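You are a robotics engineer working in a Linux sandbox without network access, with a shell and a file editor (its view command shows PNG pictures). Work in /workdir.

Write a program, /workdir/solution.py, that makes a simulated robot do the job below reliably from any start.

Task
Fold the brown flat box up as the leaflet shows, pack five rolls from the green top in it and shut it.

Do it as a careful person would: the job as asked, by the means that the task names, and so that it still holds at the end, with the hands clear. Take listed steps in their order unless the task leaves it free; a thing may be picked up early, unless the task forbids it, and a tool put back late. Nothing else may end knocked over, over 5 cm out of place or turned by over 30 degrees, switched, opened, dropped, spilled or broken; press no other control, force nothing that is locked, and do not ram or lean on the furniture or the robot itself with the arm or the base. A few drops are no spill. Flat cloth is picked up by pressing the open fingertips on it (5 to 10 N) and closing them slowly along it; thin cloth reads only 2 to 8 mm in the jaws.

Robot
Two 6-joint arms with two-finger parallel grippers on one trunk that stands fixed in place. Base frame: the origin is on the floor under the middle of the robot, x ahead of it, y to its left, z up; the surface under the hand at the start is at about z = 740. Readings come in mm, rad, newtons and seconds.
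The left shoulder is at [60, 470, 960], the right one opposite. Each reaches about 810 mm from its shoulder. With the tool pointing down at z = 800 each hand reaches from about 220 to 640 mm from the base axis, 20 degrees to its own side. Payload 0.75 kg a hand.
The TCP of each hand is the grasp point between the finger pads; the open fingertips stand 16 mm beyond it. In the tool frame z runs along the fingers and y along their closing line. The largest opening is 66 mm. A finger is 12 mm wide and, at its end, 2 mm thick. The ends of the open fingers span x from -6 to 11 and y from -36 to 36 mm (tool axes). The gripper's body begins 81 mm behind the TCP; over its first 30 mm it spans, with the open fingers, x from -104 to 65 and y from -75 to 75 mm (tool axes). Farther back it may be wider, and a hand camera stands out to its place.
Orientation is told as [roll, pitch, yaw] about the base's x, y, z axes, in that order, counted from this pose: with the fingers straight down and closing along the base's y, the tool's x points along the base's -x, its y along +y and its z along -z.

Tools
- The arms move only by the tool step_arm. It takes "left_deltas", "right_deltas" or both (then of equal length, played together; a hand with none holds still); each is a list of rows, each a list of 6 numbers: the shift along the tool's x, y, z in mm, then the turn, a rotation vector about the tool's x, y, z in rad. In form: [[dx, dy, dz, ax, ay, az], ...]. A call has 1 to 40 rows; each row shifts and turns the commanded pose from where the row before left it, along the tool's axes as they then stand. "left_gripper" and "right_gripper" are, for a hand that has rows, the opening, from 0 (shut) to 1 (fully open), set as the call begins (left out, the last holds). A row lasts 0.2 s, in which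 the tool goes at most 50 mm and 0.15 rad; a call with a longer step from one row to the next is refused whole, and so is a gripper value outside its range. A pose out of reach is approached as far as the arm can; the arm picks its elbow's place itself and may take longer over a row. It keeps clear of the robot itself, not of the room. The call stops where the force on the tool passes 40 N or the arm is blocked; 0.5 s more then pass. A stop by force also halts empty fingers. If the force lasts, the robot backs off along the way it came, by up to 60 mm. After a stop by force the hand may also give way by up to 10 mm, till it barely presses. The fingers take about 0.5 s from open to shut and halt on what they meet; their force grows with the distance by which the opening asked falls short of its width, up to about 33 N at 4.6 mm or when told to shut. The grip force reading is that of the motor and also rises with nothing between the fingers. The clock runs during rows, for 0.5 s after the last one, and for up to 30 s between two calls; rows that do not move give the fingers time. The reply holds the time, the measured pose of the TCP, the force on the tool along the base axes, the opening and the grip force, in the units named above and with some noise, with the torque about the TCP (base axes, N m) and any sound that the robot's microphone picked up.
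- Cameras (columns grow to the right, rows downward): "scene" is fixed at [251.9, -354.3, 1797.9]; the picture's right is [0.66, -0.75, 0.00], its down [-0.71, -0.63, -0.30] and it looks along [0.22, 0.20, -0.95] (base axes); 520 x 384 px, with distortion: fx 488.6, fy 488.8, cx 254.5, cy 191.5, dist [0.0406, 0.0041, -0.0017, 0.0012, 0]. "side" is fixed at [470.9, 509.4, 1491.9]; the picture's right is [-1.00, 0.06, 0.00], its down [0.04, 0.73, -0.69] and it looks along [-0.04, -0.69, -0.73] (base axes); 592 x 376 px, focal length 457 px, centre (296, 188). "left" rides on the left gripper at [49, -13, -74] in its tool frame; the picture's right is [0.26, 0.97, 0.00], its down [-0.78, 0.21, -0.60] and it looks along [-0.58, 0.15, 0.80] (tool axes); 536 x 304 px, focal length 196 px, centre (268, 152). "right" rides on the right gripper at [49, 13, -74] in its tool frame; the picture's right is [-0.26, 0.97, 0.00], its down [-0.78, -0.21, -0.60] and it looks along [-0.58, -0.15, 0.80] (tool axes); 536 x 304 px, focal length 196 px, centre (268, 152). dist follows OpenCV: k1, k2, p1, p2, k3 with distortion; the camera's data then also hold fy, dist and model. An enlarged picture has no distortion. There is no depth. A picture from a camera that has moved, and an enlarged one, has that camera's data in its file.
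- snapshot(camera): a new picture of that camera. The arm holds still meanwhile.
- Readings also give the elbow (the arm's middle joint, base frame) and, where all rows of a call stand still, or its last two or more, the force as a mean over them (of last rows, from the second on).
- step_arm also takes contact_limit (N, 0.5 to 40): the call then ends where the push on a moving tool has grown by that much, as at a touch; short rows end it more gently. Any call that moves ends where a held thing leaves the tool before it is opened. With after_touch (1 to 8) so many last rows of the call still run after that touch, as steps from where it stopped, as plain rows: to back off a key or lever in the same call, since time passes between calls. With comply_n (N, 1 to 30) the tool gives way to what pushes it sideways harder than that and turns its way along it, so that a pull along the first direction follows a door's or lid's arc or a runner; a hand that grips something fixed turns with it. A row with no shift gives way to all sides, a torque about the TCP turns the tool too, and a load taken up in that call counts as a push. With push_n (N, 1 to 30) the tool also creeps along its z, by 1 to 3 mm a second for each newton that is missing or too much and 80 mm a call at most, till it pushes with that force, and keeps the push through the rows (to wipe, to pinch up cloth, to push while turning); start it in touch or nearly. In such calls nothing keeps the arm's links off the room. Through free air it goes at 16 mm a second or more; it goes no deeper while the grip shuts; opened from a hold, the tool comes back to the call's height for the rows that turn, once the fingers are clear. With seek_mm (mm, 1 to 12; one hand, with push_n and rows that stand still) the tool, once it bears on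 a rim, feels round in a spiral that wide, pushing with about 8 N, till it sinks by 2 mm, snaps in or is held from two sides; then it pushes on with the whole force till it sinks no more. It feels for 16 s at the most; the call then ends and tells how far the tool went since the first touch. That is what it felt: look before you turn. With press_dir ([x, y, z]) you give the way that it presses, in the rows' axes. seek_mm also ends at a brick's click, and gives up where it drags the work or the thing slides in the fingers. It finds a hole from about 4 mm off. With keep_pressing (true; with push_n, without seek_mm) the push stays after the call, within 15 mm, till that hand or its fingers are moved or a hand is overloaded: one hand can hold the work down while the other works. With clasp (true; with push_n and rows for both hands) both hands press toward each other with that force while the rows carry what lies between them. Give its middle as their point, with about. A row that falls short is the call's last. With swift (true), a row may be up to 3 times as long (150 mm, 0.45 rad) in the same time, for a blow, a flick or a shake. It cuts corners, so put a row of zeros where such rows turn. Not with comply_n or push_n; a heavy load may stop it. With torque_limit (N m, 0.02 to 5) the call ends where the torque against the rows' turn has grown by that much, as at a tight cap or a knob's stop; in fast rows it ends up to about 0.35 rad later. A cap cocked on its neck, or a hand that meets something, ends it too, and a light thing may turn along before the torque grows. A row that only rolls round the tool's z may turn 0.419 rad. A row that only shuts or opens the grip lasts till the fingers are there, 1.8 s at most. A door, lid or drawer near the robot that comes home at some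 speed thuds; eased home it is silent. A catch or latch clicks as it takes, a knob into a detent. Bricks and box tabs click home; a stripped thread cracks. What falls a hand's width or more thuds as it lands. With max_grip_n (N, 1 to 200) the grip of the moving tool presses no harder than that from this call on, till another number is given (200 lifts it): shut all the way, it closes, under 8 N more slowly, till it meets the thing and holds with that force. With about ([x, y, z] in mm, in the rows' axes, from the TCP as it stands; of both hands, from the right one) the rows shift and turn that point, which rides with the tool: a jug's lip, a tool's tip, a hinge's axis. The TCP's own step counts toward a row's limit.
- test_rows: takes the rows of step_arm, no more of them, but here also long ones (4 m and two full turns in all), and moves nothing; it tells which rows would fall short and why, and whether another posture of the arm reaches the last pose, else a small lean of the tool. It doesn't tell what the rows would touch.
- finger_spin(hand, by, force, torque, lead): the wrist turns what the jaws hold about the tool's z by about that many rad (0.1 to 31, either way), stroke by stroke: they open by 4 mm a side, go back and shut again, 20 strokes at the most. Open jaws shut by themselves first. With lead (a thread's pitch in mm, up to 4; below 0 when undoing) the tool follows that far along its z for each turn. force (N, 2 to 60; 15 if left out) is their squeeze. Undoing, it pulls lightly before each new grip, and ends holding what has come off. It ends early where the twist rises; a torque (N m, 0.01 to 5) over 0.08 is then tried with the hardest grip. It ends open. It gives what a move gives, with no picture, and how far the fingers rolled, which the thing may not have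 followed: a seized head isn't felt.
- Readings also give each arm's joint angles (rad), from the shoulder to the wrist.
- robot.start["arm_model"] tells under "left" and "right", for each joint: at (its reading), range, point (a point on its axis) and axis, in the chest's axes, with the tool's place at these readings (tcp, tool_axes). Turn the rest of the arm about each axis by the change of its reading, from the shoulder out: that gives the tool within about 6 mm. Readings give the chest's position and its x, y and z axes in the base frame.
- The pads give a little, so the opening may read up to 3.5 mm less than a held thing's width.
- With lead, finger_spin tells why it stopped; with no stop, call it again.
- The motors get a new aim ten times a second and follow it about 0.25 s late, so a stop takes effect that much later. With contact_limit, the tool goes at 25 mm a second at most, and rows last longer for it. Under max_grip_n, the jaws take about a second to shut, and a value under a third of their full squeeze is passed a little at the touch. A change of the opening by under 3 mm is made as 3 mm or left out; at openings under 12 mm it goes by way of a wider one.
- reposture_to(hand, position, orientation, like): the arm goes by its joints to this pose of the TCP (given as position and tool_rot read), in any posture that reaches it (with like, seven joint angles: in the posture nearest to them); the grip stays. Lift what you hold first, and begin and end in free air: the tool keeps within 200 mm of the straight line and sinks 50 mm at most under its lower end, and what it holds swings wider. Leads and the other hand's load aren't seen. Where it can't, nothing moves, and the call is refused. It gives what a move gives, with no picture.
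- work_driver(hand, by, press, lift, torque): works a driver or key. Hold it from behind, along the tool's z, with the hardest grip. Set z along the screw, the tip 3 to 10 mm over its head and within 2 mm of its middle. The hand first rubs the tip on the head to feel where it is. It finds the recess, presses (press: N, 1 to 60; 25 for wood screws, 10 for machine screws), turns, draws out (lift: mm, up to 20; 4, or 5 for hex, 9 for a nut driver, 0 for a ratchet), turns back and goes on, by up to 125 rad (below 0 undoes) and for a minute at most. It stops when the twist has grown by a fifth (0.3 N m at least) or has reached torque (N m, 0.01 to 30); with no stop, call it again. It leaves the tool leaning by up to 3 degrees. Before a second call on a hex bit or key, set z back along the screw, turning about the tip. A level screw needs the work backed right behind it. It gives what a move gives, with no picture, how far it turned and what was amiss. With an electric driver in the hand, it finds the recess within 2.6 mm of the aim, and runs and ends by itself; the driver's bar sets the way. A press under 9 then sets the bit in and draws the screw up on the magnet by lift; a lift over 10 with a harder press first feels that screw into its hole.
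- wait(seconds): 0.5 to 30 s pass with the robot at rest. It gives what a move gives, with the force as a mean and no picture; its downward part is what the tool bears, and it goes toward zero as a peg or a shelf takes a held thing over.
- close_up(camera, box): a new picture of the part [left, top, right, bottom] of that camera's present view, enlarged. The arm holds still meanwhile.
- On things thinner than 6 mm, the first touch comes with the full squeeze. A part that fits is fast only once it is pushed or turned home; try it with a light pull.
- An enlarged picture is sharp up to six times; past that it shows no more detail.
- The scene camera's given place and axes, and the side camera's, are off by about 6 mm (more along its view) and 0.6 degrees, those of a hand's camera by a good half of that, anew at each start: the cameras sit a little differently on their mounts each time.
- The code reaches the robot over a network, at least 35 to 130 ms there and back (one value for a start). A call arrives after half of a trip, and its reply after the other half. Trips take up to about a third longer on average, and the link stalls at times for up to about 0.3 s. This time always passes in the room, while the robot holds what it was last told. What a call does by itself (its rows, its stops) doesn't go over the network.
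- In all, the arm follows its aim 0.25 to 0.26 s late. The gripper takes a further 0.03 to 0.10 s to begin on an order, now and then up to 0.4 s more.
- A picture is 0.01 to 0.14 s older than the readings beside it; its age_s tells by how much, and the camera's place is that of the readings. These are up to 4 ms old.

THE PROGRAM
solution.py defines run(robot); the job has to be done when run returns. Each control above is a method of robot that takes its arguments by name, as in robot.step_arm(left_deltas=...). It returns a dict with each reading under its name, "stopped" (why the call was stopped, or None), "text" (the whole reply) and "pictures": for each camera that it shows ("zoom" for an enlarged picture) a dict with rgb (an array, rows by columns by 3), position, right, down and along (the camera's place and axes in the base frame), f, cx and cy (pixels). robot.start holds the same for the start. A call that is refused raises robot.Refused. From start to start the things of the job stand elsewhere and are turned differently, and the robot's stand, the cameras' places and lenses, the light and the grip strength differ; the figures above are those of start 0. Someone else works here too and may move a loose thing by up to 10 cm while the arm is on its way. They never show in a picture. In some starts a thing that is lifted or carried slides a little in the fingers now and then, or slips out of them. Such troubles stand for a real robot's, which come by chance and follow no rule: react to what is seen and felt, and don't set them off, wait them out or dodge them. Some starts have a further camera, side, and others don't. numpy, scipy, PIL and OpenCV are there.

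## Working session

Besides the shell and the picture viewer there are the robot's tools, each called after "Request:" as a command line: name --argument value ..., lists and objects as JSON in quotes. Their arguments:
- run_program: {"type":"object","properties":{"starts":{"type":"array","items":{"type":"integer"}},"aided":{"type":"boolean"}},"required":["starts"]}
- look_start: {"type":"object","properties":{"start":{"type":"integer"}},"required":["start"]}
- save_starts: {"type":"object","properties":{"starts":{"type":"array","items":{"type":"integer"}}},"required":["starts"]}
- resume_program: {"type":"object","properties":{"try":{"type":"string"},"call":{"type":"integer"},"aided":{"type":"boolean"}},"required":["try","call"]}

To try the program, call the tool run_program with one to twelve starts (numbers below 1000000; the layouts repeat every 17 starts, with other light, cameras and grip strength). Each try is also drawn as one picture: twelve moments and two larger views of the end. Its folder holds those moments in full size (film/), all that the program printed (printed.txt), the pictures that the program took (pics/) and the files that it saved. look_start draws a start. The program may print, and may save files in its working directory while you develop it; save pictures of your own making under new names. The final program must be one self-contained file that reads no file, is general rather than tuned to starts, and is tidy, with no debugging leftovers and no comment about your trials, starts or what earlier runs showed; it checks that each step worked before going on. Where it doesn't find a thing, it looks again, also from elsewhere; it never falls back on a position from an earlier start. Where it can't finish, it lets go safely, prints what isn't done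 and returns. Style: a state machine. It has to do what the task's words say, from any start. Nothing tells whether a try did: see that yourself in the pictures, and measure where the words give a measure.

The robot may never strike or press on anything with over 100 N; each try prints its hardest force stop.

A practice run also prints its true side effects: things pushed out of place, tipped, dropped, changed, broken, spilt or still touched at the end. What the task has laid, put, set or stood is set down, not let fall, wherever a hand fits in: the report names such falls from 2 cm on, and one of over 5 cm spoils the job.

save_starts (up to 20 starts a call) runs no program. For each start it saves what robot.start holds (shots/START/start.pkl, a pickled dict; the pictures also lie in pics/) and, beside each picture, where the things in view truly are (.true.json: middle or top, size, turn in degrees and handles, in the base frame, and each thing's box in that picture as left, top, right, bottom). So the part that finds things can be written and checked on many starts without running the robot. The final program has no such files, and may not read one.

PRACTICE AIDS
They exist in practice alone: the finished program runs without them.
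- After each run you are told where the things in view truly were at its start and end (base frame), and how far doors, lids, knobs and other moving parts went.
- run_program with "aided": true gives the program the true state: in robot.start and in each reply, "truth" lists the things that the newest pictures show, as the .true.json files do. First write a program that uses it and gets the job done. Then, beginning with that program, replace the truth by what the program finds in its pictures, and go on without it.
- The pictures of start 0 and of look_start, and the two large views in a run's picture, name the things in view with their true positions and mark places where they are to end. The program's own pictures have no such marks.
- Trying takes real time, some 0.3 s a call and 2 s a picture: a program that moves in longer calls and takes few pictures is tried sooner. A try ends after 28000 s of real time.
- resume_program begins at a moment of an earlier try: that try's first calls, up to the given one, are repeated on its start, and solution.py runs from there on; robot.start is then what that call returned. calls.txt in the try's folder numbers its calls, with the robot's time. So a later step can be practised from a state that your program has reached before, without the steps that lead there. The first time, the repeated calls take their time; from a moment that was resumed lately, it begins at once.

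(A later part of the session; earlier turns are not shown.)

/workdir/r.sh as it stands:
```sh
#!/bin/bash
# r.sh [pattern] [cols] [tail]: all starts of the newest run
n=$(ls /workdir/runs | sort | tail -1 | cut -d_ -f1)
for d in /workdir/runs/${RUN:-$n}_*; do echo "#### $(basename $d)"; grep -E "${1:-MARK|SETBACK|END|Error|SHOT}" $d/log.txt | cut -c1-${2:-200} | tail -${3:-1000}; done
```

Request:
run_program --starts '[1,2]' --aided true

```text
start 1: the program ran to its end; ended at 414 s after 280 calls; force stops 1, the hardest at 40 N; side effects: band box is still touched; band box right front ear is still touched; picture: runs/067_start1/film.png
truly, at the start (base frame, mm): brown flat box middle [531.0, -317.0, 741.0], turned 179.0 degrees; roll middle [351.0, 13.0, 750.0], turned -102.0 degrees; brown flat box inside top [531.0, -319.0, 743.0], turned 179.0 degrees; roll middle [556.0, 134.0, 750.0], turned 54.0 degrees; roll middle [578.0, -17.0, 750.0], turned 122.0 degrees; roll middle [490.0, -44.0, 750.0], turned -22.0 degrees; roll middle [433.0, 121.0, 750.0], turned -58.0 degrees; brown flat box right side middle [398.0, -314.0, 741.0], turned to 0.0 degrees (shut 90.0, open 0.0); brown flat box right front ear middle [401.0, -207.0, 741.0], turned to -0.0 degrees (shut 90.0, open 0.0); brown flat box front wall middle [534.0, -209.0, 741.0], turned to -0.0 degrees (shut 90.0, open 0.0); brown flat box right back ear middle [396.0, -422.0, 741.0], turned to 0.0 degrees (shut 90.0, open 0.0); brown flat box back wall middle [529.0, -425.0, 741.0], turned to -0.0 degrees (shut 90.0, open 0.0); brown flat box wall top middle [534.0, -179.0, 741.0], turned to -0.0 degrees (shut 90.0, open 0.0); brown flat box inner wall middle [535.0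, -150.0, 741.0], turned to -0.0 degrees (shut 90.0, open 0.0); brown flat box left side middle [665.0, -320.0, 741.0], turned to 0.0 degrees (shut 90.0, open 0.0); brown flat box left front ear middle [667.0, -212.0, 741.0], turned to -0.0 degrees (shut 90.0, open 0.0)
truly, at the end (base frame, mm): brown flat box middle [391.0, -258.0, 741.0], turned 179.0 degrees; roll middle [328.0, 208.0, 750.0], turned 43.0 degrees; brown flat box inside top [391.0, -260.0, 743.0], turned 179.0 degrees; roll middle [397.0, 209.0, 750.0], turned -52.0 degrees; roll middle [462.0, 207.0, 750.0], turned -78.0 degrees; roll middle [524.0, 208.0, 750.0], turned 158.0 degrees; roll middle [353.0, 272.0, 750.0], turned -37.0 degrees; brown flat box right front ear middle [306.0, -166.0, 773.0], turned to 64.5 degrees (shut 90.0, open 0.0); brown flat box right side middle [278.0, -256.0, 767.0], turned to 76.4 degrees (shut 90.0, open 0.0); brown flat box front wall middle [393.0, -150.0, 742.0], turned to 0.1 degrees (shut 90.0, open 0.0); brown flat box wall top middle [393.0, -120.0, 742.0], turned to -0.1 degrees (shut 90.0, open 0.0); brown flat box inner wall middle [394.0, -91.0, 742.0], turned to -0.1 degrees (shut 90.0, open 0.0); brown flat box left front ear middle [506.0, -153.0, 767.0], turned to 0.7 degrees (shut 90.0, open 0.0); brown flat box back wall middle [389.0, -366.0, 742.0], turned to 0.1 degrees (shut 90.0, open 0.0); brown flat box left side middle [505.0, -260.0, 767.0], turned to 74.0 degrees (shut 90.0, open 0.0); brown flat box left back ear middle [502.0, -368.0, 767.0], turned to 0.7 degrees (shut 90.0, open 0.0)
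truly, parts that move: brown flat box right side turns from 90 (shut) to 0 (open) degrees: 0 at the start, 0 to 140.2 on the way, 76.4 at the end; brown flat box right front ear turns from 90 (shut) to 0 (open) degrees: -0 at the start, -11.6 to 111.4 on the way, 64.5 at the end; brown flat box front wall turns from 90 (shut) to 0 (open) degrees: -0 at the start, -0 to 0.4 on the way, 0.1 at the end; brown flat box right back ear turns from 90 (shut) to 0 (open) degrees: 0 at the start, -11.5 to 0.5 on the way, 0.4 at the end; brown flat box back wall turns from 90 (shut) to 0 (open) degrees: -0 at the start, -0 to 1.7 on the way, 0.1 at the end; brown flat box wall top turns from 90 (shut) to 0 (open) degrees: -0 at the start, -0.2 to -0 on the way, -0.1 at the end; brown flat box inner wall turns from 90 (shut) to 0 (open) degrees: -0 at the start, -0.1 to -0 on the way, -0.1 at the end; brown flat box left side turns from 90 (shut) to 0 (open) degrees: 0 at the start, 0 to 140.5 on the way, 74 at the end

start 2: the program ran to its end; ended at 609 s after 411 calls; force stops 0; side effects: none; picture: runs/067_start2/film.png
truly, at the start (base frame, mm): brown flat box middle [435.0, -249.0, 741.0], turned 179.0 degrees; roll middle [347.0, 76.0, 750.0], turned -33.0 degrees; brown flat box inside top [435.0, -250.0, 743.0], turned 179.0 degrees; roll middle [310.0, -24.0, 750.0], turned -65.0 degrees; roll middle [440.0, -20.0, 750.0], turned 10.0 degrees; roll middle [447.0, 82.0, 750.0], turned 29.0 degrees; roll middle [556.0, 22.0, 750.0], turned 82.0 degrees; brown flat box right side middle [302.0, -246.0, 741.0], turned to 0.0 degrees (shut 90.0, open 0.0); brown flat box front wall middle [437.0, -140.0, 741.0], turned to -0.0 degrees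 (shut 90.0, open 0.0); brown flat box back wall middle [433.0, -357.0, 741.0], turned to -0.0 degrees (shut 90.0, open 0.0); brown flat box right front ear middle [304.0, -139.0, 741.0], turned to -0.0 degrees (shut 90.0, open 0.0); brown flat box wall top middle [438.0, -111.0, 741.0], turned to -0.0 degrees (shut 90.0, open 0.0); brown flat box right back ear middle [300.0, -354.0, 741.0], turned to 0.0 degrees (shut 90.0, open 0.0); brown flat box inner wall middle [438.0, -81.0, 741.0], turned to -0.0 degrees (shut 90.0, open 0.0); brown flat box left side middle [568.0, -251.0, 741.0], turned to 0.0 degrees (shut 90.0, open 0.0); brown flat box left front ear middle [570.0, -144.0, 741.0], turned to -0.0 degrees (shut 90.0, open 0.0)
truly, at the end (base frame, mm): brown flat box middle [410.0, -247.0, 742.0], turned -171.0 degrees; roll middle [288.0, 209.0, 750.0], turned 26.0 degrees; brown flat box inside top [410.0, -249.0, 743.0], turned -171.0 degrees; roll middle [354.0, 209.0, 750.0], turned -20.0 degrees; roll middle [420.0, 208.0, 750.0], turned 87.0 degrees; roll middle [486.0, 209.0, 750.0], turned 30.0 degrees; roll middle [549.0, 211.0, 750.0], turned -30.0 degrees; brown flat box wall top middle [390.0, -130.0, 784.0], turned to 18.7 degrees (shut 90.0, open 0.0); brown flat box inner wall middle [389.0, -120.0, 812.0], turned to 3.0 degrees (shut 90.0, open 0.0); brown flat box front wall middle [394.0, -149.0, 761.0], turned to 48.2 degrees (shut 90.0, open 0.0); brown flat box right front ear middle [301.0, -173.0, 777.0], turned to 65.2 degrees (shut 90.0, open 0.0); brown flat box left front ear middle [485.0, -146.0, 777.0], turned to 72.1 degrees (shut 90.0, open 0.0); brown flat box right side middle [292.0, -266.0, 765.0], turned to 62.5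 degrees (shut 90.0, open 0.0); brown flat box left side middle [525.0, -228.0, 766.0], turned to 67.3 degrees (shut 90.0, open 0.0); brown flat box right back ear middle [330.0, -353.0, 777.0], turned to 62.5 degrees (shut 90.0, open 0.0); brown flat box back wall middle [427.0, -354.0, 742.0], turned to -0.0 degrees (shut 90.0, open 0.0)
truly, parts that move: brown flat box right side turns from 90 (shut) to 0 (open) degrees: 0 at the start, 0 to 142.4 on the way, 62.5 at the end; brown flat box front wall turns from 90 (shut) to 0 (open) degrees: -0 at the start, -0 to 91 on the way, 48.2 at the end; brown flat box back wall turns from 90 (shut) to 0 (open) degrees: -0 at the start, -0.1 to 2 on the way, -0 at the end; brown flat box right front ear turns from 90 (shut) to 0 (open) degrees: -0 at the start, -16.5 to 116.5 on the way, 65.2 at the end; brown flat box wall top turns from 90 (shut) to 0 (open) degrees: -0 at the start, -0.1 to 43.2 on the way, 18.7 at the end; brown flat box right back ear turns from 90 (shut) to 0 (open) degrees: 0 at the start, -16.5 to 115 on the way, 62.5 at the end; brown flat box inner wall turns from 90 (shut) to 0 (open) degrees: -0 at the start, -2 to 15.6 on the way, 3 at the end; brown flat box left side turns from 90 (shut) to 0 (open) degrees: 0 at the start, 0 to 139.7 on the way, 67.3 at the end
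```

```bash
cd /workdir; ./r.sh "MARK|SETBACK|END|Error|SHOT|truth used|stop;" 220
```

```text
#### 067_start1
=== MARK survey.0 real 0
=== MARK clear.16 real 13
   stop; forces before ([-21.2, 13.0, 3.8], [3.8, -2.3, 0.3]) after [2.9, -1.3, -0.7] [-2.1, 1.8, -2.1]
!!! SETBACK clear stopped in row 6 (left hand): the held thing left the tool; the commanded pose is now the measured one send:843 <- move:858 <- travel:888 <- put_roll:1562 <- shift_roll:1581 <- put_rolls_aside:1601 <- c
=== MARK clear.30 real 22
=== MARK near_side.113 real 67
   stop; forces before ([4.6, -0.6, 0.9], [-17.1, -3.7, 25.2]) after [-0.6, -0.7, 1.3] [0.0, 0.4, 2.8]
   stop; forces before ([0.1, -0.5, 0.5], [-18.1, -3.2, 28.3]) after [0.5, 0.4, 0.0] [12.4, 3.0, 2.2]
   stop; forces before ([0.5, 0.4, 0.0], [12.4, 3.0, 2.2]) after [0.5, 0.2, -0.3] [-1.2, -0.7, 1.7]
    truth used ['near side'] True
=== MARK far_side.174 real 115
   stop; forces before ([0.3, 0.7, -0.3], [10.5, 1.4, 21.6]) after [-0.8, 0.0, -0.9] [-3.5, -0.3, 1.3]
   stop; forces before ([0.5, -0.1, 0.6], [8.3, 0.1, 22.9]) after [-0.8, 0.2, 0.0] [-1.6, -1.5, 1.4]
=== MARK ears.253 real 172
   stop; forces before ([0.0, -0.5, 0.4], [4.8, 12.4, 9.8]) after [-0.3, 0.9, 0.0] [-1.4, -2.5, 1.2]
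   stop; forces before ([-0.9, -0.7, -0.1], [2.1, 6.3, 8.3]) after [0.2, 0.0, -0.5] [-2.1, -2.3, 2.9]
   stop; forces before ([-0.6, -0.2, -0.6], [0.7, 2.1, 27.9]) after [-0.2, -0.3, 0.7] [0.2, 0.0, 1.8]
!!! SETBACK ears stopped in row 1 (right hand): the force on the tool passed its limit at 40 N (the readings are from after the stop); the commanded pose is now the measured one send:843 <- push:853 <- fold:1101 <- fold_
SHOT end FFE=1 FS=74 NFE=65 NS=76 box 391 -258 -1 [[328.0, 208.0, 750.0, 0.0], [397.0, 209.0, 750.0, 0.0], [462.0, 207.0, 750.0, 0.0], [524.0, 208.0, 750.0, 0.0], [353.0, 272.0, 750.0, 0.0]]
END real 189 offsets [ 0.3  0.2 -0.2  0.9  0.3 -0.7] [ 0.4 -0.5  1.2 -2.9  1.  -1.4]
#### 067_start2
=== MARK survey.0 real 0
=== MARK clear.16 real 13
=== MARK near_side.83 real 47
   stop; forces before ([3.7, -0.8, -0.6], [-20.2, -5.5, 27.4]) after [0.7, 0.1, 0.2] [2.3, 0.8, 1.8]
   stop; forces before ([0.1, 0.5, 0.7], [-19.0, -4.1, 26.4]) after [0.8, 1.1, 0.4] [11.7, 4.7, 3.6]
=== MARK far_side.137 real 89
   stop; forces before ([0.6, 0.2, 0.8], [10.1, 1.8, 20.2]) after [0.5, -0.3, -0.8] [-0.7, 0.2, 2.2]
=== MARK ears.217 real 151
    truth used ['near front ear'] True
   stop; forces before ([0.2, 0.6, 0.6], [-11.3, -6.1, 17.4]) after [-0.3, 0.1, 0.2] [0.6, -0.8, 2.1]
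   stop; forces before ([0.4, -0.6, -0.1], [-7.1, -8.3, 22.5]) after [1.3, -0.3, -0.7] [1.8, -0.4, 4.0]
=== MARK front_wall.315 real 219
    truth used [] True
    truth used [] True
    truth used ['rim', 'inner'] True
    truth used [] True
    truth used ['front', 'rim', 'far side', 'near side'] True
=== MARK lock.359 real 261
    truth used ['front', 'rim', 'inner', 'far side', 'far front ear', 'near side', 'near front ear'] True
!!! SETBACK lock a pose is out of the left hand's reach joints:773 <- plan:793 <- push:853 <- click_tabs:1526 <- lock:1661
    truth used [] False
=== MARK lock.406 real 300
!!! SETBACK lock a pose is out of the left hand's reach joints:773 <- plan:793 <- push:853 <- click_tabs:1526 <- lock:1661
SHOT end FFE=72 FS=67 front=48 inner=3 NBE=62 NFE=65 NS=62 rim=19 box 410 -247 9 [[288.0, 209.0, 750.0, 0.0], [354.0, 209.0, 750.0, 0.0], [420.0, 208.0, 750.0, 0.0], [486.0, 209.0, 750.0, 0.0], [549.0, 211.0, 750.0, 0.0]
END real 305 offsets [-0.8 -0.   0.1  3.1  0.9  3.7] [-0.3  0.1  0.1 -0.7  2.  -0.8]
```

```bash
cd /workdir; ls; wc -l src/*; cat src/1_geometry.py
```

```text
build.py
dev
ed.py
l.sh
last.sh
lk.py
mock.py
mock_extra.py
p.sh
pics
r.sh
runs
shots
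solution.py
src
start0
tmp
  261 src/1_geometry.py
  332 src/2_vision.py
  113 src/3_world.py
  223 src/4_rig.py
  244 src/5_moves.py
  640 src/6_job.py
  115 src/dev.py
 1928 total
"""Folds a flat mailer box, packs five rolls into it and shuts it.

The box's frame has its origin under the middle of the base panel. Its x runs to the "far" side wall and its y to the
front wall. Folds are in degrees from flat, lengths in mm.
"""
import copy
import math
import re

import cv2
import numpy as np
from scipy.spatial.transform import Rotation


class Setback(Exception):
    """A step did not go as it should."""


# ---------------------------------------------------------------------------------------------------------- frames

DOWN = np.diag([-1.0, 1.0, -1.0])
EX, EY, EZ = np.eye(3)
TABLE_Z = 740.0


def vec(*xs):
    return np.array(xs, float)


def unit(v):
    return np.asarray(v, float) / np.linalg.norm(v)


def sin(degrees):
    return math.sin(math.radians(degrees))


def cos(degrees):
    return math.cos(math.radians(degrees))


def xz(degrees):
    return vec(cos(degrees), 0, sin(degrees))


def bearing(v):
    return math.degrees(math.atan2(v[1], v[0]))


def turn(rotvec):
    return cv2.Rodrigues(np.asarray(rotvec, float))[0]


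def turn_deg(axis, degrees):
    return turn(unit(axis) * math.radians(degrees))


def rotvec_of(rot):
    return Rotation.from_matrix(rot).as_rotvec()


def frame(rot=None, pos=None):
    t = np.eye(4)
    if rot is not None:
        t[:3, :3] = rot
    if pos is not None:
        t[:3, 3] = pos
    return t


def inverse(t):
    return frame(t[:3, :3].T, -t[:3, :3].T @ t[:3, 3])


def apply(t, points):
    return np.asarray(points, float) @ t[:3, :3].T + t[:3, 3]


def about(point, rot):
    point = np.asarray(point, float)
    return frame(rot, point - rot @ point)


def shift(*xyz):
    return frame(pos=vec(*xyz))


def nudge(x):
    return frame(turn(x[3:6]), x[:3])


def on_table(x, y, yaw=0.0):
    return frame(turn(EZ * yaw), vec(x, y, TABLE_Z))


def between(a, b, t):
    return frame(a[:3, :3] @ turn(t * rotvec_of(a[:3, :3].T @ b[:3, :3])), a[:3, 3] + t * (b[:3, 3] - a[:3, 3]))


def apart(a, b):
    """Distance and angle between two poses."""
    d = inverse(a) @ b
    return np.linalg.norm(d[:3, 3]), math.degrees(np.linalg.norm(rotvec_of(d[:3, :3])))


def spaced(poses, step, twist):
    """The path through the poses, without the first, in steps of at most so many mm and rad."""
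    out = []
    for a, b in zip(poses, poses[1:]):
        mm, degrees = apart(a, b)
        n = max(1, math.ceil(max(mm / step, math.radians(degrees) / twist) - 1e-6))
        out += [between(a, b, (i + 1) / n) for i in range(n)]
    return out


# ------------------------------------------------------------------------------------------------------------- box

CARD, HALF = 2.7, 1.35
WALL, RIM, LID = 52.9, 7.0, 153.8
FLAP_LENGTH = {"near side": 53.2, "far side": 53.2, "near wing": 44.7, "far wing": 44.7, "tuck": 45.1}
ROLL_RADIUS, ROLL_HEIGHT, ROLLS = 27.0, 20.0, 5


def mirrored(half):
    return half + [(-x, y) for x, y in reversed(half)]


def make_panels():
    """For each panel of the flat blank: its parent, a point of its crease, the crease's axis and its outline."""
    panels = {
        "base": (None, (0, 0), (1, 0), mirrored([(106.5, -81.6), (106.5, 81.6)])),
        "front": ("base", (0, 81.6), (1, 0), mirrored([(108.0, 81.6), (108.0, 134.5)])),
        "rim": ("front", (0, 134.5), (1, 0), mirrored([(103.8, 134.5), (103.8, 141.5)])),
        "inner": ("rim", (0, 141.5), (1, 0), mirrored([(103.6, 141.5), (100.9, 192.0)])),
        "back": ("base", (0, -81.6), (-1, 0), mirrored([(106.6, -134.4), (106.6, -81.6)])),
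        "lid": ("back", (0, -134.4), (-1, 0), mirrored([(102.6, -288.4), (102.6, -134.4)])),
        "tuck": ("lid", (0, -288.2), (-1, 0), mirrored([(85.8, -333.3), (97.6, -288.2)])),
    }
    wall = [(106.5, -79.0), (159.7, -79.0), (159.7, 79.0), (106.5, 79.0)]
    ear = [(109.7, 78.2), (157.7, 78.2), (157.7, 118.2), (147.7, 137.9), (109.7, 137.9)]
    wing = [(102.2, -280.9), (146.9, -264.1), (146.9, -190.6), (138.1, -173.0), (129.2, -159.5), (120.2, -149.6),
            (111.3, -143.5), (102.2, -141.3)]
    for s, side in ((1, "far"), (-1, "near")):
        panels[side + " side"] = ("base", (s * 106.5, 0), (0, -s), [(s * x, y) for x, y in wall][::s])
        for e, end in ((1, "front"), (-1, "back")):
            outline = [(s * x, e * y) for x, y in ear][::s * e]
            panels[f"{side} {end} ear"] = (side + " side", (0, e * 78.2), (e, 0), outline)
        panels[side + " wing"] = ("lid", (s * 102.2, 0), (0, -s), [(s * x, y) for x, y in wing][::s])
    return panels


PANELS = make_panels()
HINGES = [name for name in PANELS if name != "base"]
CORNERS = {name: np.array([(x, y, z) for z in (-CARD / 2, CARD / 2) for x, y in panel[3]])
           for name, panel in PANELS.items()}


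def panel_frames(folds):
    frames = {"base": shift(0, 0, CARD / 2)}
    for name in HINGES:
        parent, point, axis, _ = PANELS[name]
        frames[name] = frames[parent] @ about(vec(*point, 0), turn(vec(*axis, 0) * math.radians(folds.get(name, 0))))
    return frames


def carried_by(hinges):
    """The panels that move with these hinges."""
    moving = set(hinges)
    for name in HINGES:
        if PANELS[name][0] in moving:
            moving.add(name)
    return moving


def crease_frame(name, along=0.0):
    """A frame on a crease of the flat blank: x points out over the flap, z up."""
    _, point, axis, _ = PANELS[name]
    a = vec(*axis, 0)
    return frame(np.column_stack([np.cross(EZ, a), -a, EZ]), vec(*point, CARD / 2) + np.abs(a) * along)


# ------------------------------------------------------------------------------------------------------------- arm

UPPER, FORE, HAND, CROOK, SHOULDER_STOP = 305.9, 300.0, 199.7, 0.1974, 1.2217
SHOULDER = {"left": vec(60, 470, 960), "right": vec(60, -470, 960)}
OPEN = 66.0
TIP = vec(2.6, 0, 16.0)


def arm_frames(hand, q):
    """Frames of the six links; the last is the TCP."""
    s = 1.0 if hand == "right" else -1.0
    t1 = frame(turn(EZ * s * q[0]), SHOULDER[hand])
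    t2 = t1 @ frame(turn(EY * q[1]))
    t3 = t2 @ shift(UPPER * math.sin(CROOK), 0, UPPER * math.cos(CROOK)) @ frame(turn(EY * q[2]))
    t4 = t3 @ shift(0, 0, FORE) @ frame(turn(EZ * s * q[3]))
    t5 = t4 @ frame(turn(EY * q[4]))
    t6 = t5 @ frame(turn(EZ * s * q[5])) @ shift(0, 0, HAND)
    return t1, t2, t3, t4, t5, t6


def wrist_from_shoulder(hand, tool):
    return tool[:3, 3] - HAND * tool[:3, 2] - SHOULDER[hand]


def joints_for(hand, tool, near=None):
    """Joint angles for a pose of the TCP, or None where it is out of reach."""
    s = 1.0 if hand == "right" else -1.0
    w = wrist_from_shoulder(hand, tool)
    d = np.linalg.norm(w)
    if not 60 < d < UPPER + FORE - 0.5:
        return None
    azimuth = math.atan2(w[1], w[0])
    lean = math.atan2(math.hypot(w[0], w[1]), w[2]) - math.acos((UPPER ** 2 + d * d - FORE ** 2) / (2 * UPPER * d))
    bend = math.pi - math.acos((UPPER ** 2 + FORE ** 2 - d * d) / (2 * UPPER * FORE))
    r = (turn(EZ * azimuth) @ turn(EY * (lean + bend))).T @ tool[:3, :3]
    pitch = math.acos(np.clip(r[2, 2], -1, 1))
    options = []
    for k in (1, -1):
        roll = math.atan2(k * r[1, 2], k * r[0, 2])
        spin = math.atan2(k * r[2, 1], -k * r[2, 0])
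        options.append(vec(s * azimuth, lean - CROOK, bend + CROOK, s * roll, k * pitch, s * spin))
    if near is None:
        return options[0]
    return min(options, key=lambda q: np.abs(q - near)[3:].sum())


def jacobian(hand, q):
    """Shift and turn of the TCP for each radian of each joint."""
    s = 1.0 if hand == "right" else -1.0
    links = arm_frames(hand, q)
    columns = []
    for link, axis in zip(links, (s * EZ, EY, EY, s * EZ, EY, s * EZ)):
        a = link[:3, :3] @ axis
        columns.append(np.concatenate([np.cross(a, links[-1][:3, 3] - link[:3, 3]), a]))
    return np.array(columns).T


def pointing(tip, toward=0.0, tilt=0.0, spin=0.0):
    """The tool with the middle of its fingertips at a point, tilted toward a bearing and spun round its own axis."""
    rot = turn_deg(EZ, toward) @ turn_deg(-EY, tilt) @ turn_deg(EZ, spin) @ DOWN
    return frame(rot, np.asarray(tip, float) - rot @ TIP)


def spare_reach(hand, tool):
    """How much farther the arm could stretch at a pose."""
    w = wrist_from_shoulder(hand, tool)
    d = np.linalg.norm(w)
    short = min(max(math.acos(w[2] / d) - CROOK - SHOULDER_STOP, 0), 1)
    return UPPER * math.cos(short) + math.sqrt(FORE ** 2 - (UPPER * math.sin(short)) ** 2) - d


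def within_reach(hand, tool, spare=14.0):
    """The pose, tilted about its fingertips as far as the arm needs to get there."""
    tip = apply(tool, TIP)
    axis = np.cross(tip - SHOULDER[hand], EZ)
    for tilt in range(0, 46):
        tilted = about(tip, turn_deg(axis, tilt)) @ tool
        if spare_reach(hand, tilted) > spare:
            return tilted
    return None
```

```bash
cd /workdir; cat src/4_rig.py
```

```text
# ------------------------------------------------------------------------------------------------------------ arms

LEVER = vec(450, 450, 350, 200, 200, 40)
STIFFNESS = vec(43, 265, 227, 10.4, 37, 10.4) * 1e3
FULL_GRIP = 200


def pose_read(reading, hand):
    rot = Rotation.from_euler("xyz", reading[hand + "_tool_rot"]).as_matrix() @ DOWN
    return frame(rot, reading[hand + "_position"])


def row_of(a, b):
    d = inverse(a) @ b
    return [float(x) for x in (*d[:3, 3], *rotvec_of(d[:3, :3]))]


class Hand:
    """One arm with its gripper and camera. It is led by its joints, ahead of them by what their friction takes."""

    def __init__(self, name, robot, world):
        self.name, self.robot, self.world = name, robot, world
        self.read(robot.start)
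        self.learned = {1: np.zeros(6), -1: np.zeros(6)}
        self.carrying, self.heard, self.other = False, "", None
        self.start_here()
        picture = robot.start["pictures"][name]
        self.given_mount, self.fitted_mount = inverse(self.reading) @ View(name, picture).given, None
        self.view(picture)

    def read(self, reading):
        self.reading = pose_read(reading, self.name)
        listed = np.delete(reading[self.name + "_joint angles"], 2)
        q = joints_for(self.name, self.reading, listed)
        self.q = listed if q is None or abs(listed[4]) < 0.1 else q
        self.width = reading[self.name + "_width"]
        self.force = np.linalg.norm(reading[self.name + "_ft_force"])

    def start_here(self):
        self.sent, self.aim = self.reading, self.q.copy()
        self.way, self.lag, self.run_up, self.press = np.zeros(6), np.zeros(6), np.zeros(6), 0.0

    def drop_plans(self):
        """Forgets what was planned and not played."""
        commanded = joints_for(self.name, self.sent, self.q)
        self.aim, self.press, self.carrying = self.q.copy(), 0.0, False
        self.lag = np.zeros(6) if commanded is None else np.clip(self.q - commanded, -0.03, 0.03)

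    @property
    def pose(self):
        return self.world.tool(self.name, self.q)

    @property
    def goal(self):
        return self.world.tool(self.name, self.aim)

    def joints(self, pose):
        offset = self.world.x[JOINT_OFFSET[self.name]]
        q = joints_for(self.name, pose, self.aim + offset)
        if q is None:
            raise Setback(f"a pose is out of the {self.name} hand's reach")
        return q - offset

    def wrist_turn(self, pose):
        """How far the last joint is turned at a pose; large where it is out of reach."""
        q = joints_for(self.name, pose)
        return 9.0 if q is None else abs(q[5])

    def friction_lag(self, q, way):
        behind = apply(arm_frames(self.name, q)[-1], vec(0, 0, -90))
        reach = np.linalg.norm((behind - SHOULDER[self.name])[:2])
        forward = vec(-4, -17, -6, -3, -7, -4) * 1e-3 + self.learned[1]
        backward = vec(3, max(12 + 0.1 * (reach - 280), 12), 10, 4, 3, 3) * 1e-3 + self.learned[-1]
        return np.where(way > 0, forward, backward)

    def plan(self, poses, step=30.0, twist=0.11, press=0.0, at=0.0):
        """Commands that carry the tool through true poses, at last pressing down with a point of its closing line."""
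        commands, self.run_up = [], np.zeros(6)
        poses = spaced([self.goal] + list(poses), step, twist)
        for pose, push in zip(poses, np.linspace(self.press, press, len(poses) + 1)[1:]):
            q = self.joints(pose)
            dq = q - self.aim
            way = np.where(np.abs(dq) < 1e-6, self.way, np.sign(dq))
            self.run_up = np.where(way == self.way, self.run_up, 0) + np.abs(dq)
            self.lag += np.clip(self.friction_lag(q, way) - self.lag, -8 * np.abs(dq), 8 * np.abs(dq))
            self.aim, self.way = q, way
            wrench = np.concatenate([-push * EZ, np.cross(pose[:3, :3] @ (TIP + at * EY), -push * EZ)])
            lead = jacobian(self.name, q).T @ wrench / STIFFNESS
            lead[1] *= np.interp(self.lag[1], (-0.01, 0.02), (1.0, 1.35))
            commands.append(arm_frames(self.name, q - self.lag + lead)[-1])
        self.press = press
        return commands

    def correction(self):
        """The next command that takes up what is left of the joints' misses."""
        miss = self.aim - self.q
        for j in np.flatnonzero(np.abs(miss) * LEVER > 0.5):
            way = np.sign(miss[j])
            ahead = self.q[j] - (self.aim[j] - self.lag[j])
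            usual = self.friction_lag(self.aim, np.full(6, way))[j]
            if way != self.way[j] or way * (ahead - usual) > 0.004:
                self.lag[j] = usual + way * 0.002
            else:
                self.lag[j] -= 0.8 * miss[j]
            self.way[j] = way
        return arm_frames(self.name, self.aim - self.lag)[-1]

    def send(self, commands, width=None, grip=None):
        """Plays commands, with an opening in mm and a limit on the grip in N."""
        orders = {} if grip is None else {"max_grip_n": grip}
        if width is not None:
            orders[self.name + "_gripper"] = float(np.clip(width / OPEN, 0, 1))
        while commands:
            commands = spaced([self.sent] + commands, 48, 0.14)
            part, commands = commands[:40], commands[40:]
            orders[self.name + "_deltas"] = [row_of(a, b) for a, b in zip([self.sent] + part, part)]
            reply = self.robot.step_arm(**orders)
            self.read(reply)
            self.sent, self.heard = part[-1], self.heard + str(reply.get("heard", ""))
            if any("out of reach" in key for key in reply):
                self.reset_commands(reply)
                raise Setback(f"the {self.name} hand fell short of a pose")
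            if reply["stopped"]:
                row = re.search(r"row (\d+)", reply["stopped"])
                if "left the tool" in reply["stopped"] and row and not self.carrying:
                    self.sent, commands = self.reading, part[int(row.group(1)) - 1:] + commands
                else:
                    self.other.read(reply)
                    self.other.start_here()
                    self.start_here()
                    raise Setback(reply["stopped"])

    def reset_commands(self, reply):
        """Makes the commanded pose that of the readings again."""
        self.start_here()
        self.read(self.robot.reposture_to(hand=self.name, position=list(reply[self.name + "_position"]),
                                          orientation=list(reply[self.name + "_tool_rot"])))

    def push(self, poses, width=None, grip=None, settle=0, tolerance=1.0, **way):
        """Goes through poses, in touch with something or not, and corrects the last up to `settle` times."""
        self.send(self.plan(poses, **way), width, grip)
        self.settle(settle, tolerance)

    def move(self, poses, width=None, grip=None, settle=0, tolerance=1.0, **way):
        """Goes through poses in free air, and learns from the miss how the joints lag."""
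        self.send(self.plan(poses, **way), width, grip)
        for j in np.flatnonzero(self.run_up > 0.02):
            self.learned[int(self.way[j])][j] += 0.4 * np.clip(self.q[j] - self.aim[j], -0.015, 0.015)
        self.settle(settle, tolerance)

    def settle(self, times, tolerance):
        for _ in range(times):
            mm, degrees = apart(self.goal @ shift(*TIP), self.pose @ shift(*TIP))
            if mm < tolerance and degrees < tolerance / 2:
                return
            self.send([self.correction()])

    def set_width(self, width, rows=2, grip=None):
        self.send([self.sent] * rows, width, grip)

    def travel(self, goal, width=None, above=110.0, then=(), **way):
        """Goes up, across and down to a pose, turning the wrist the way that keeps it off its stops."""
        a, b = self.pose, goal.copy()
        a[2, 3], b[2, 3] = max(a[2, 3], TABLE_Z + above), max(b[2, 3], TABLE_Z + above)
        a, b = (pose if (near := within_reach(self.name, pose, 6)) is None else near for pose in (a, b))
        qa = self.joints(a) + self.world.x[JOINT_OFFSET[self.name]]
        qb = joints_for(self.name, b)
        if qb is None:
            raise Setback(f"a pose is out of the {self.name} hand's reach")
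        if abs(qb[3]) > 2:
            qb = joints_for(self.name, b, np.zeros(6))
        path = [frame(arm_frames(self.name, qa + k * (qb - qa))[-1][:3, :3], a[:3, 3] + k * (b - a)[:3, 3])
                for k in np.linspace(0, 1, 7)]
        path = [pose if (near := within_reach(self.name, pose, 5)) is None else near for pose in path]
        grip = None if self.carrying else FULL_GRIP
        self.move(path + [goal, *then], width, grip, step=45, twist=0.13, **way)

    def view(self, picture):
        view = View(self.name, picture)
        if self.fitted_mount is None and self.width > OPEN - 4:
            self.fitted_mount = fit_mount(view, self.given_mount, self.width)
        q = joints_for(self.name, view.given @ inverse(self.given_mount), self.q)
        view.joints = self.q.copy() if q is None or abs(self.q[4]) < 0.1 else q
        view.mount = self.given_mount if self.fitted_mount is None else self.fitted_mount
        view.pose = self.world.camera(view)
        return view

    def look(self):
        return self.view(self.robot.snapshot(camera=self.name)["pictures"][self.name])


def jaws(base, side, point, roll, width, lean=0.0):
    """Jaws that close along a frame's x, with the inner fingertip at a point and the outer one rolled up."""
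    rot = turn_deg(-EY, roll) @ turn_deg(EX, lean) @ np.column_stack([side * EY, side * EX, -EZ])
    return base @ frame(rot, point - rot @ (TIP - side * width / 2 * EY))


class Across:
    """Poses of a hand whose jaws close across one of the box's creases, in that crease's frame."""

    def __init__(self, hand, name, along=0.0, lean=0.0):
        self.hand, self.local, self.lean = hand, crease_frame(name, along), lean
        turns = {}
        for self.side in (1, -1):
            upright = within_reach(hand.name, self.inner(vec(0, 0, 20), 0, OPEN, 0))
            turns[self.side] = 9.0 if upright is None else hand.wrist_turn(upright)
        self.side = min(turns, key=turns.get)

    @property
    def frame(self):
        return self.hand.world.box() @ self.local

    def inner(self, point, roll, width, lean=None):
        return jaws(self.frame, self.side, point, roll, width, self.lean if lean is None else lean)

    def middle(self, point, roll, width, lean=None):
        return self.inner(point - width / 2 * xz(roll), roll, width, lean)

    def outer(self, point, roll, width=OPEN, lean=None):
        return self.inner(point - width * xz(roll), roll, width, lean)

    def inner_tip(self):
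        return apply(inverse(self.frame) @ self.hand.pose, TIP - self.side * self.hand.width / 2 * EY)
```

```bash
cd /workdir; cat src/5_moves.py
```

```text
# ----------------------------------------------------------------------------------------------------------- moves

PRESSED = -0.5
MOST_ROLL = 47
PAD_SLOPE = 5.0
BACK_SLOPE = 24.7
FLAP_ALONG = {"near side": 0, "far side": -45, "near wing": -227, "far wing": -245, "tuck": 0}


def up(mm):
    return shift(0, 0, mm)


def span(length, pin, fold, roll):
    """With the inner fingertip `pin` before the crease: the opening at which the outer finger meets the flap, and
    how far up its pad the flap's edge is."""
    over = length * sin(fold - roll) - pin * sin(roll) - HALF * cos(roll)
    if fold - roll > 90 - PAD_SLOPE:
        return (pin * sin(fold) + HALF + HALF * cos(fold)) / sin(fold - roll), over
    reach = (length * cos(fold) + pin) * cos(roll) + (length * sin(fold) - HALF) * sin(roll)
    return reach + HALF * sin(fold - roll) - sin(PAD_SLOPE) * over, over


def rest_after(fold):
    """Where a crease springs back to from a fold."""
    return max(0.59 * (fold - 15), 0.0)


class FlapPass:
    """One pass of one hand over a flap: the inner finger pins the card, the outer one rolls the flap up and over."""

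    def __init__(self, across, name):
        self.across, self.hand, self.name = across, across.hand, name
        self.length = FLAP_LENGTH[name]
        self.start = max(self.hand.world.fold(name), 0.0)
        extent = span(self.length, 0, self.start, 0)[0]
        self.pin = min(61 - extent, 12 if self.start < 8 else 0.8 * self.length)
        self.width = min(extent + self.pin + 5, OPEN)
        self.roll = np.interp(self.start, (6, 10, 30), (-2.4, -1.5, 1))

    def over(self, height=None):
        if height is None:
            height = max(self.length * sin(self.start) + 14, 30)
        return self.across.inner(vec(-self.pin, 0, height), self.roll, self.width)

    def lean(self):
        """The lean along the crease that keeps the wrist from lying straight as the hand rolls."""
        def bend(lean):
            poses = (self.across.inner(vec(-20, 0, 30), roll, 2, lean) for roll in range(25, 53, 7))
            return min(0.4, *(0 if (q := joints_for(self.hand.name, pose)) is None else q[4] for pose in poses))
        return max((0, 10, -10), key=lambda lean: bend(lean) - abs(lean) * 1e-3)

    def land(self):
        hand, share = self.hand, np.interp(self.start, (6, 10, 30), (0.25, 0.45, 0.5))
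        hand.move([self.over()], settle=1)
        hand.move([self.over(5)], step=15, settle=2, tolerance=0.8)
        hand.send(hand.plan([self.over(0)], 4, 0.1)
                  + hand.plan([self.over(PRESSED)], 0.3, 0.1, 14, -self.across.side * self.width * share))

    def fold(self, last):
        """Folds the flap toward `last` as far as this hold allows; gives how far that is."""
        hand, across, length, start = self.hand, self.across, self.length, self.start
        side, lean = across.side, self.lean()
        outward = unit((across.frame[:3, 3] - SHOULDER[hand.name])[:2]) @ across.frame[:2, 0]
        press = np.interp(outward, (-0.7, 0, 0.7), (12, 15, 19))
        tip, pin, pull, first = self.pin, self.pin, 0.0, []
        if start < 38:
            hand.set_width(self.width - 14, rows=1, grip=8)
            tip, pin, pull = -across.inner_tip()[0], hand.width + 0.5 - span(length, 0, start, 0)[0], 3.0
            first = hand.plan([across.inner(vec(-tip - pull, 0, PRESSED), self.roll, hand.width)], 2, 0.025,
                              press, -side * hand.width / 4)
        over = span(length, pin, start, 0)[1]
        most = next((roll for roll in range(MOST_ROLL, 20, -3)
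                     if spare_reach(hand.name, across.inner(vec(-tip - 6, 0, 0), roll, 15, lean)) > 12), 20)
        rolls = np.linspace(0, most, 48)
        folds = [a + min(math.degrees(math.asin(min((over + pin * sin(a) + HALF * cos(a)) / length, 1))), 80)
                 for a in rolls]
        end = last if folds[-1] - most > 43 else min(folds[-1], last)
        pad = most + PAD_SLOPE
        while span(length, pin, end, most)[0] < 3 or (
                end > 140 and (length * cos(end) + pin) * cos(pad) + (length * sin(end) - HALF) * sin(pad) < 0):
            end -= 1

        def at(fold):
            roll = np.interp(fold, folds, rolls)
            width = span(length, pin, fold, roll)[0]
            point = vec(-tip - pull * (1 + min((fold - start) / 40, 1)), 0, PRESSED)
            return across.inner(point, roll, width, lean * np.clip((roll - 12) / 20, 0, 1)), width

        stops = np.linspace(start, end, math.ceil((end - start) / 22) + 1)
        for a, b in zip(stops, stops[1:]):
            width, press = at(b)[1], max(press - max(hand.force - 30, 0) - 1.5 * (a > 60), 6)
            path = hand.plan([at(fold)[0] for fold in np.linspace(a, b, 4)[1:]], 4, 0.035 if a < 25 else 0.06,
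                             press, -side * width / 2)
            try:
                hand.send(first + path, max(width - (6 if b < 100 else 1.5), 0), 9 if b < 70 else 13)
            except Setback:
                end = (a + b) / 2
                break
            first = []
        tip, pull = -across.inner_tip()[0], 0.0
        hand.push([at(end)[0]], press=4, at=-side * hand.width / 2)
        if end > 100:
            pose, width = at((end + max(rest_after(end), start)) / 2)
            hand.push([pose], width + 1, step=8, twist=0.1, press=5, at=-side * width / 2)
        hand.send(hand.plan([across.inner(vec(-tip, 0, PRESSED), 18, 60)], 25, 0.14, 3, -side * 30)
                  + hand.plan([across.inner(vec(-tip, 0, 2), 5, OPEN)], 10, 0.14)
                  + hand.plan([across.inner(vec(-tip, 0, length + 12), 4, OPEN)], 25, 0.1), OPEN, FULL_GRIP)
        return end


class EarPass:
    """One pass of one hand over an ear: the inner finger pins the base, the outer one draws the ear up to it."""

    def __init__(self, hand, name):
        self.hand, self.name, self.start = hand, name, hand.world.fold(name)
        self.signs = vec(1 if "far" in name else -1, 1 if "front" in name else -1, 1)
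        self.last, radius = (116, 31) if self.start < 42 else (141, 43)
        self.pin = self.signs * (106.5, 78.2, HALF) + radius * self.way(self.last)
        self.first = max(filter(self.straddles, range(-120, 90)), default=-50)
        turns = {}
        for self.side in (1, -1):
            turns[self.side] = max(hand.wrist_turn(self.pose(way, 30)) for way in (self.first, self.last - 90))
        self.side = min(turns, key=turns.get)

    def way(self, angle):
        return self.signs * (-sin(angle), cos(angle), 0)

    def ear(self, fold):
        return panel_frames({**self.hand.world.folds(), self.name: fold})[self.name]

    def straddles(self, way):
        """Whether the outer finger comes down beside the ear when the open jaws point this way."""
        tip = self.pin + 64 * self.way(way) + 49 * EZ
        _, along, inward = apply(inverse(self.ear(self.start)), tip) * self.signs
        return inward < -11 and 5 < along - 78.2 < 45

    def pose(self, way, width, height=PRESSED, roll=5):
        x = self.way(way)
        base = self.hand.world.box() @ frame(np.column_stack([x, np.cross(EZ, x), EZ]), self.pin)
        return jaws(base, self.side, height * EZ, roll, width)

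    def over(self, height):
        return self.pose(self.first, 64, height, 3)

    def at(self, fold):
        """The way the jaws point and their opening when the outer finger has the ear at this fold."""
        way = min((fold + self.last) / 2 - 90, self.first + fold - self.start)
        face = level_grid((109.7, 78.2), (157.8, 138), 2, -HALF).reshape(-1, 3) * self.signs
        into = inverse(self.pose(way, 0)) @ self.hand.world.box() @ self.ear(fold)
        x, y, z = apply(into, face[on_panel(self.name, face)]).T
        back = TIP[2] - z
        on_pad = (back > 0) & (x > -2.1 - 0.35 * back) & (x < 7.2 + 0.22 * back)
        return way, float(np.clip((self.side * y - sin(PAD_SLOPE) * back)[on_pad].max(initial=0), 2, 64))

    def fold(self):
        hand, rest = self.hand, rest_after(self.last - 5)
        hand.move([self.over(60)], settle=1)
        hand.send(hand.plan([self.over(4)], 15, 0.1) + hand.plan([self.over(0)], 3, 0.1)
                  + hand.plan([self.over(PRESSED)], 0.3, 0.1, 13, -self.side * 32))
        inward = np.linspace(self.start, self.last, 5)[1:]
        for fold in [*inward, self.last, *np.linspace(self.last, rest - 4, 4)[1:]]:
            way, width = self.at(fold)
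            hand.push([self.pose(way, width)], width, 20, step=4, press=13, at=-self.side * width / 2)
        hand.send(hand.plan([self.pose(way, width, 3)], 2, 0.1) + hand.plan([self.pose(way, width, 75)], 20, 0.1))
        return rest


SHUT_FINGERS = np.array([(x * (4.65 + (0.22 if x > 0 else 0.35) * t), y * (3.1 + 0.46 * t), -t)
                         for x in (-1, 1) for y in (-1, 1) for t in range(0, 61, 3)])


def ear_pose(hand, name, fold, height, spin, gap=0.0):
    """Shut fingers against the outer face of an ear that stands at this fold, leaning away from the other hand."""
    s, e = (1 if "far" in name else -1), (1 if "front" in name else -1)

    def way(angle):
        return vec(-s * sin(angle), e * cos(angle), 0)

    point, normal = vec(s * 106.5, e * 78.2, height) + 45 * way(fold), way(fold - 90)
    box = hand.world.box()
    lean = turn_deg(EY, -s * np.interp(fold, (70, 140), (0, 16)))
    pose = box @ about(point, lean) @ pointing(point, -90 * e, 24, spin)
    pose = within_reach(hand.name, pose, 19)
    if pose is None:
        raise Setback(f"the {name} is out of reach")
    fingers = SHUT_FINGERS @ (inverse(box) @ pose)[:3, :3].T
    clear = (-fingers[fingers[:, 2] + height < WALL] @ normal).max(initial=8.0)
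    return frame(pos=box[:3, :3] @ normal * (clear + HALF + gap)) @ pose


def lip_point(front, lip, r, off=0.0):
    """A point on the outer face of the rim and inner wall, r from the rim's crease (the front crease's frame)."""
    return (WALL * xz(front) + RIM * xz(front + min(0.75 * lip, 90)) + (r - RIM) * xz(front + lip)
            + (HALF + off) * xz(front + lip - 90))


def front_folds(front, lip):
    rim = min(0.75 * lip, 82)
    return {"front": front, "rim": rim, "inner": lip - rim}


def side_pose(box, name, r, fold, out=0.0, lift=0.0):
    """The right hand astride a side wall, r from its crease, leaning to the back."""
    s = 1 if "far" in name else -1
    tip = vec(s * (106.5 + r * cos(fold) + out), -25, r * sin(fold) + lift)
    return box @ about(tip, turn_deg(EY, s * (90 - fold))) @ pointing(tip, 90, 25, 180)


def paddle(across, back, lid, at=134.0, width=OPEN):
    """The back of the inner finger under the lid, `at` from its crease."""
    roll = -45
    end = WALL * xz(back) + LID * xz(back + lid) + HALF * xz(back + lid - 90)
    tip = end - (LID - at) * xz(max(back + lid, 90 + BACK_SLOPE + roll))
    return across.inner(tip + 3.1 * xz(roll) * np.clip((160 - back - lid) / 50, 0, 1), roll, width)


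def poke(across, y, z, roll=-50):
    """Shut fingertips that come from before the front wall, at a point of the box's middle plane."""
    return across.inner(vec(y - 81.6, 0, z - HALF) + 3.1 * xz(roll), roll, 0)


def tuck_face(rise, fold, r, off=0.0):
    """y and z of a point on the tuck flap's outer face, with the lid risen by an angle from shut."""
    way = rise - fold
    return (vec(-81.6 + LID * cos(rise), 54.2 + LID * sin(rise)) + r * vec(cos(way), sin(way))
            + (HALF + off) * vec(-sin(way), cos(way)))


def roll_pose(point, toward, tilt, floor=TABLE_Z):
    return pointing(vec(*point, floor + 13), toward, tilt) @ shift(0, 0, 6)


def roll_hold(hand, point, others, tilts=range(0, 41, 4)):
    """Bearing and tilt at which a hand reaches a roll's place with its fingers clear of the other rolls, or None."""
    outward = bearing(point - SHOULDER[hand][:2])
    for tilt in tilts:
        for toward in outward + vec(0, 15, -15, 30, -30, 45, -45, 60, -60, 75, -75, 90):
            pose = roll_pose(point, toward, tilt)
            fingers = apply(pose, [(TIP[0], side * 39, 8) for side in (1, -1)])[:, :2]
            clear = all(np.linalg.norm(fingers - other, axis=1).min() > ROLL_RADIUS + 15 for other in others)
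            if clear and min(spare_reach(hand, pose), spare_reach(hand, up(60) @ pose)) > 12:
                return toward, tilt
    return None
```

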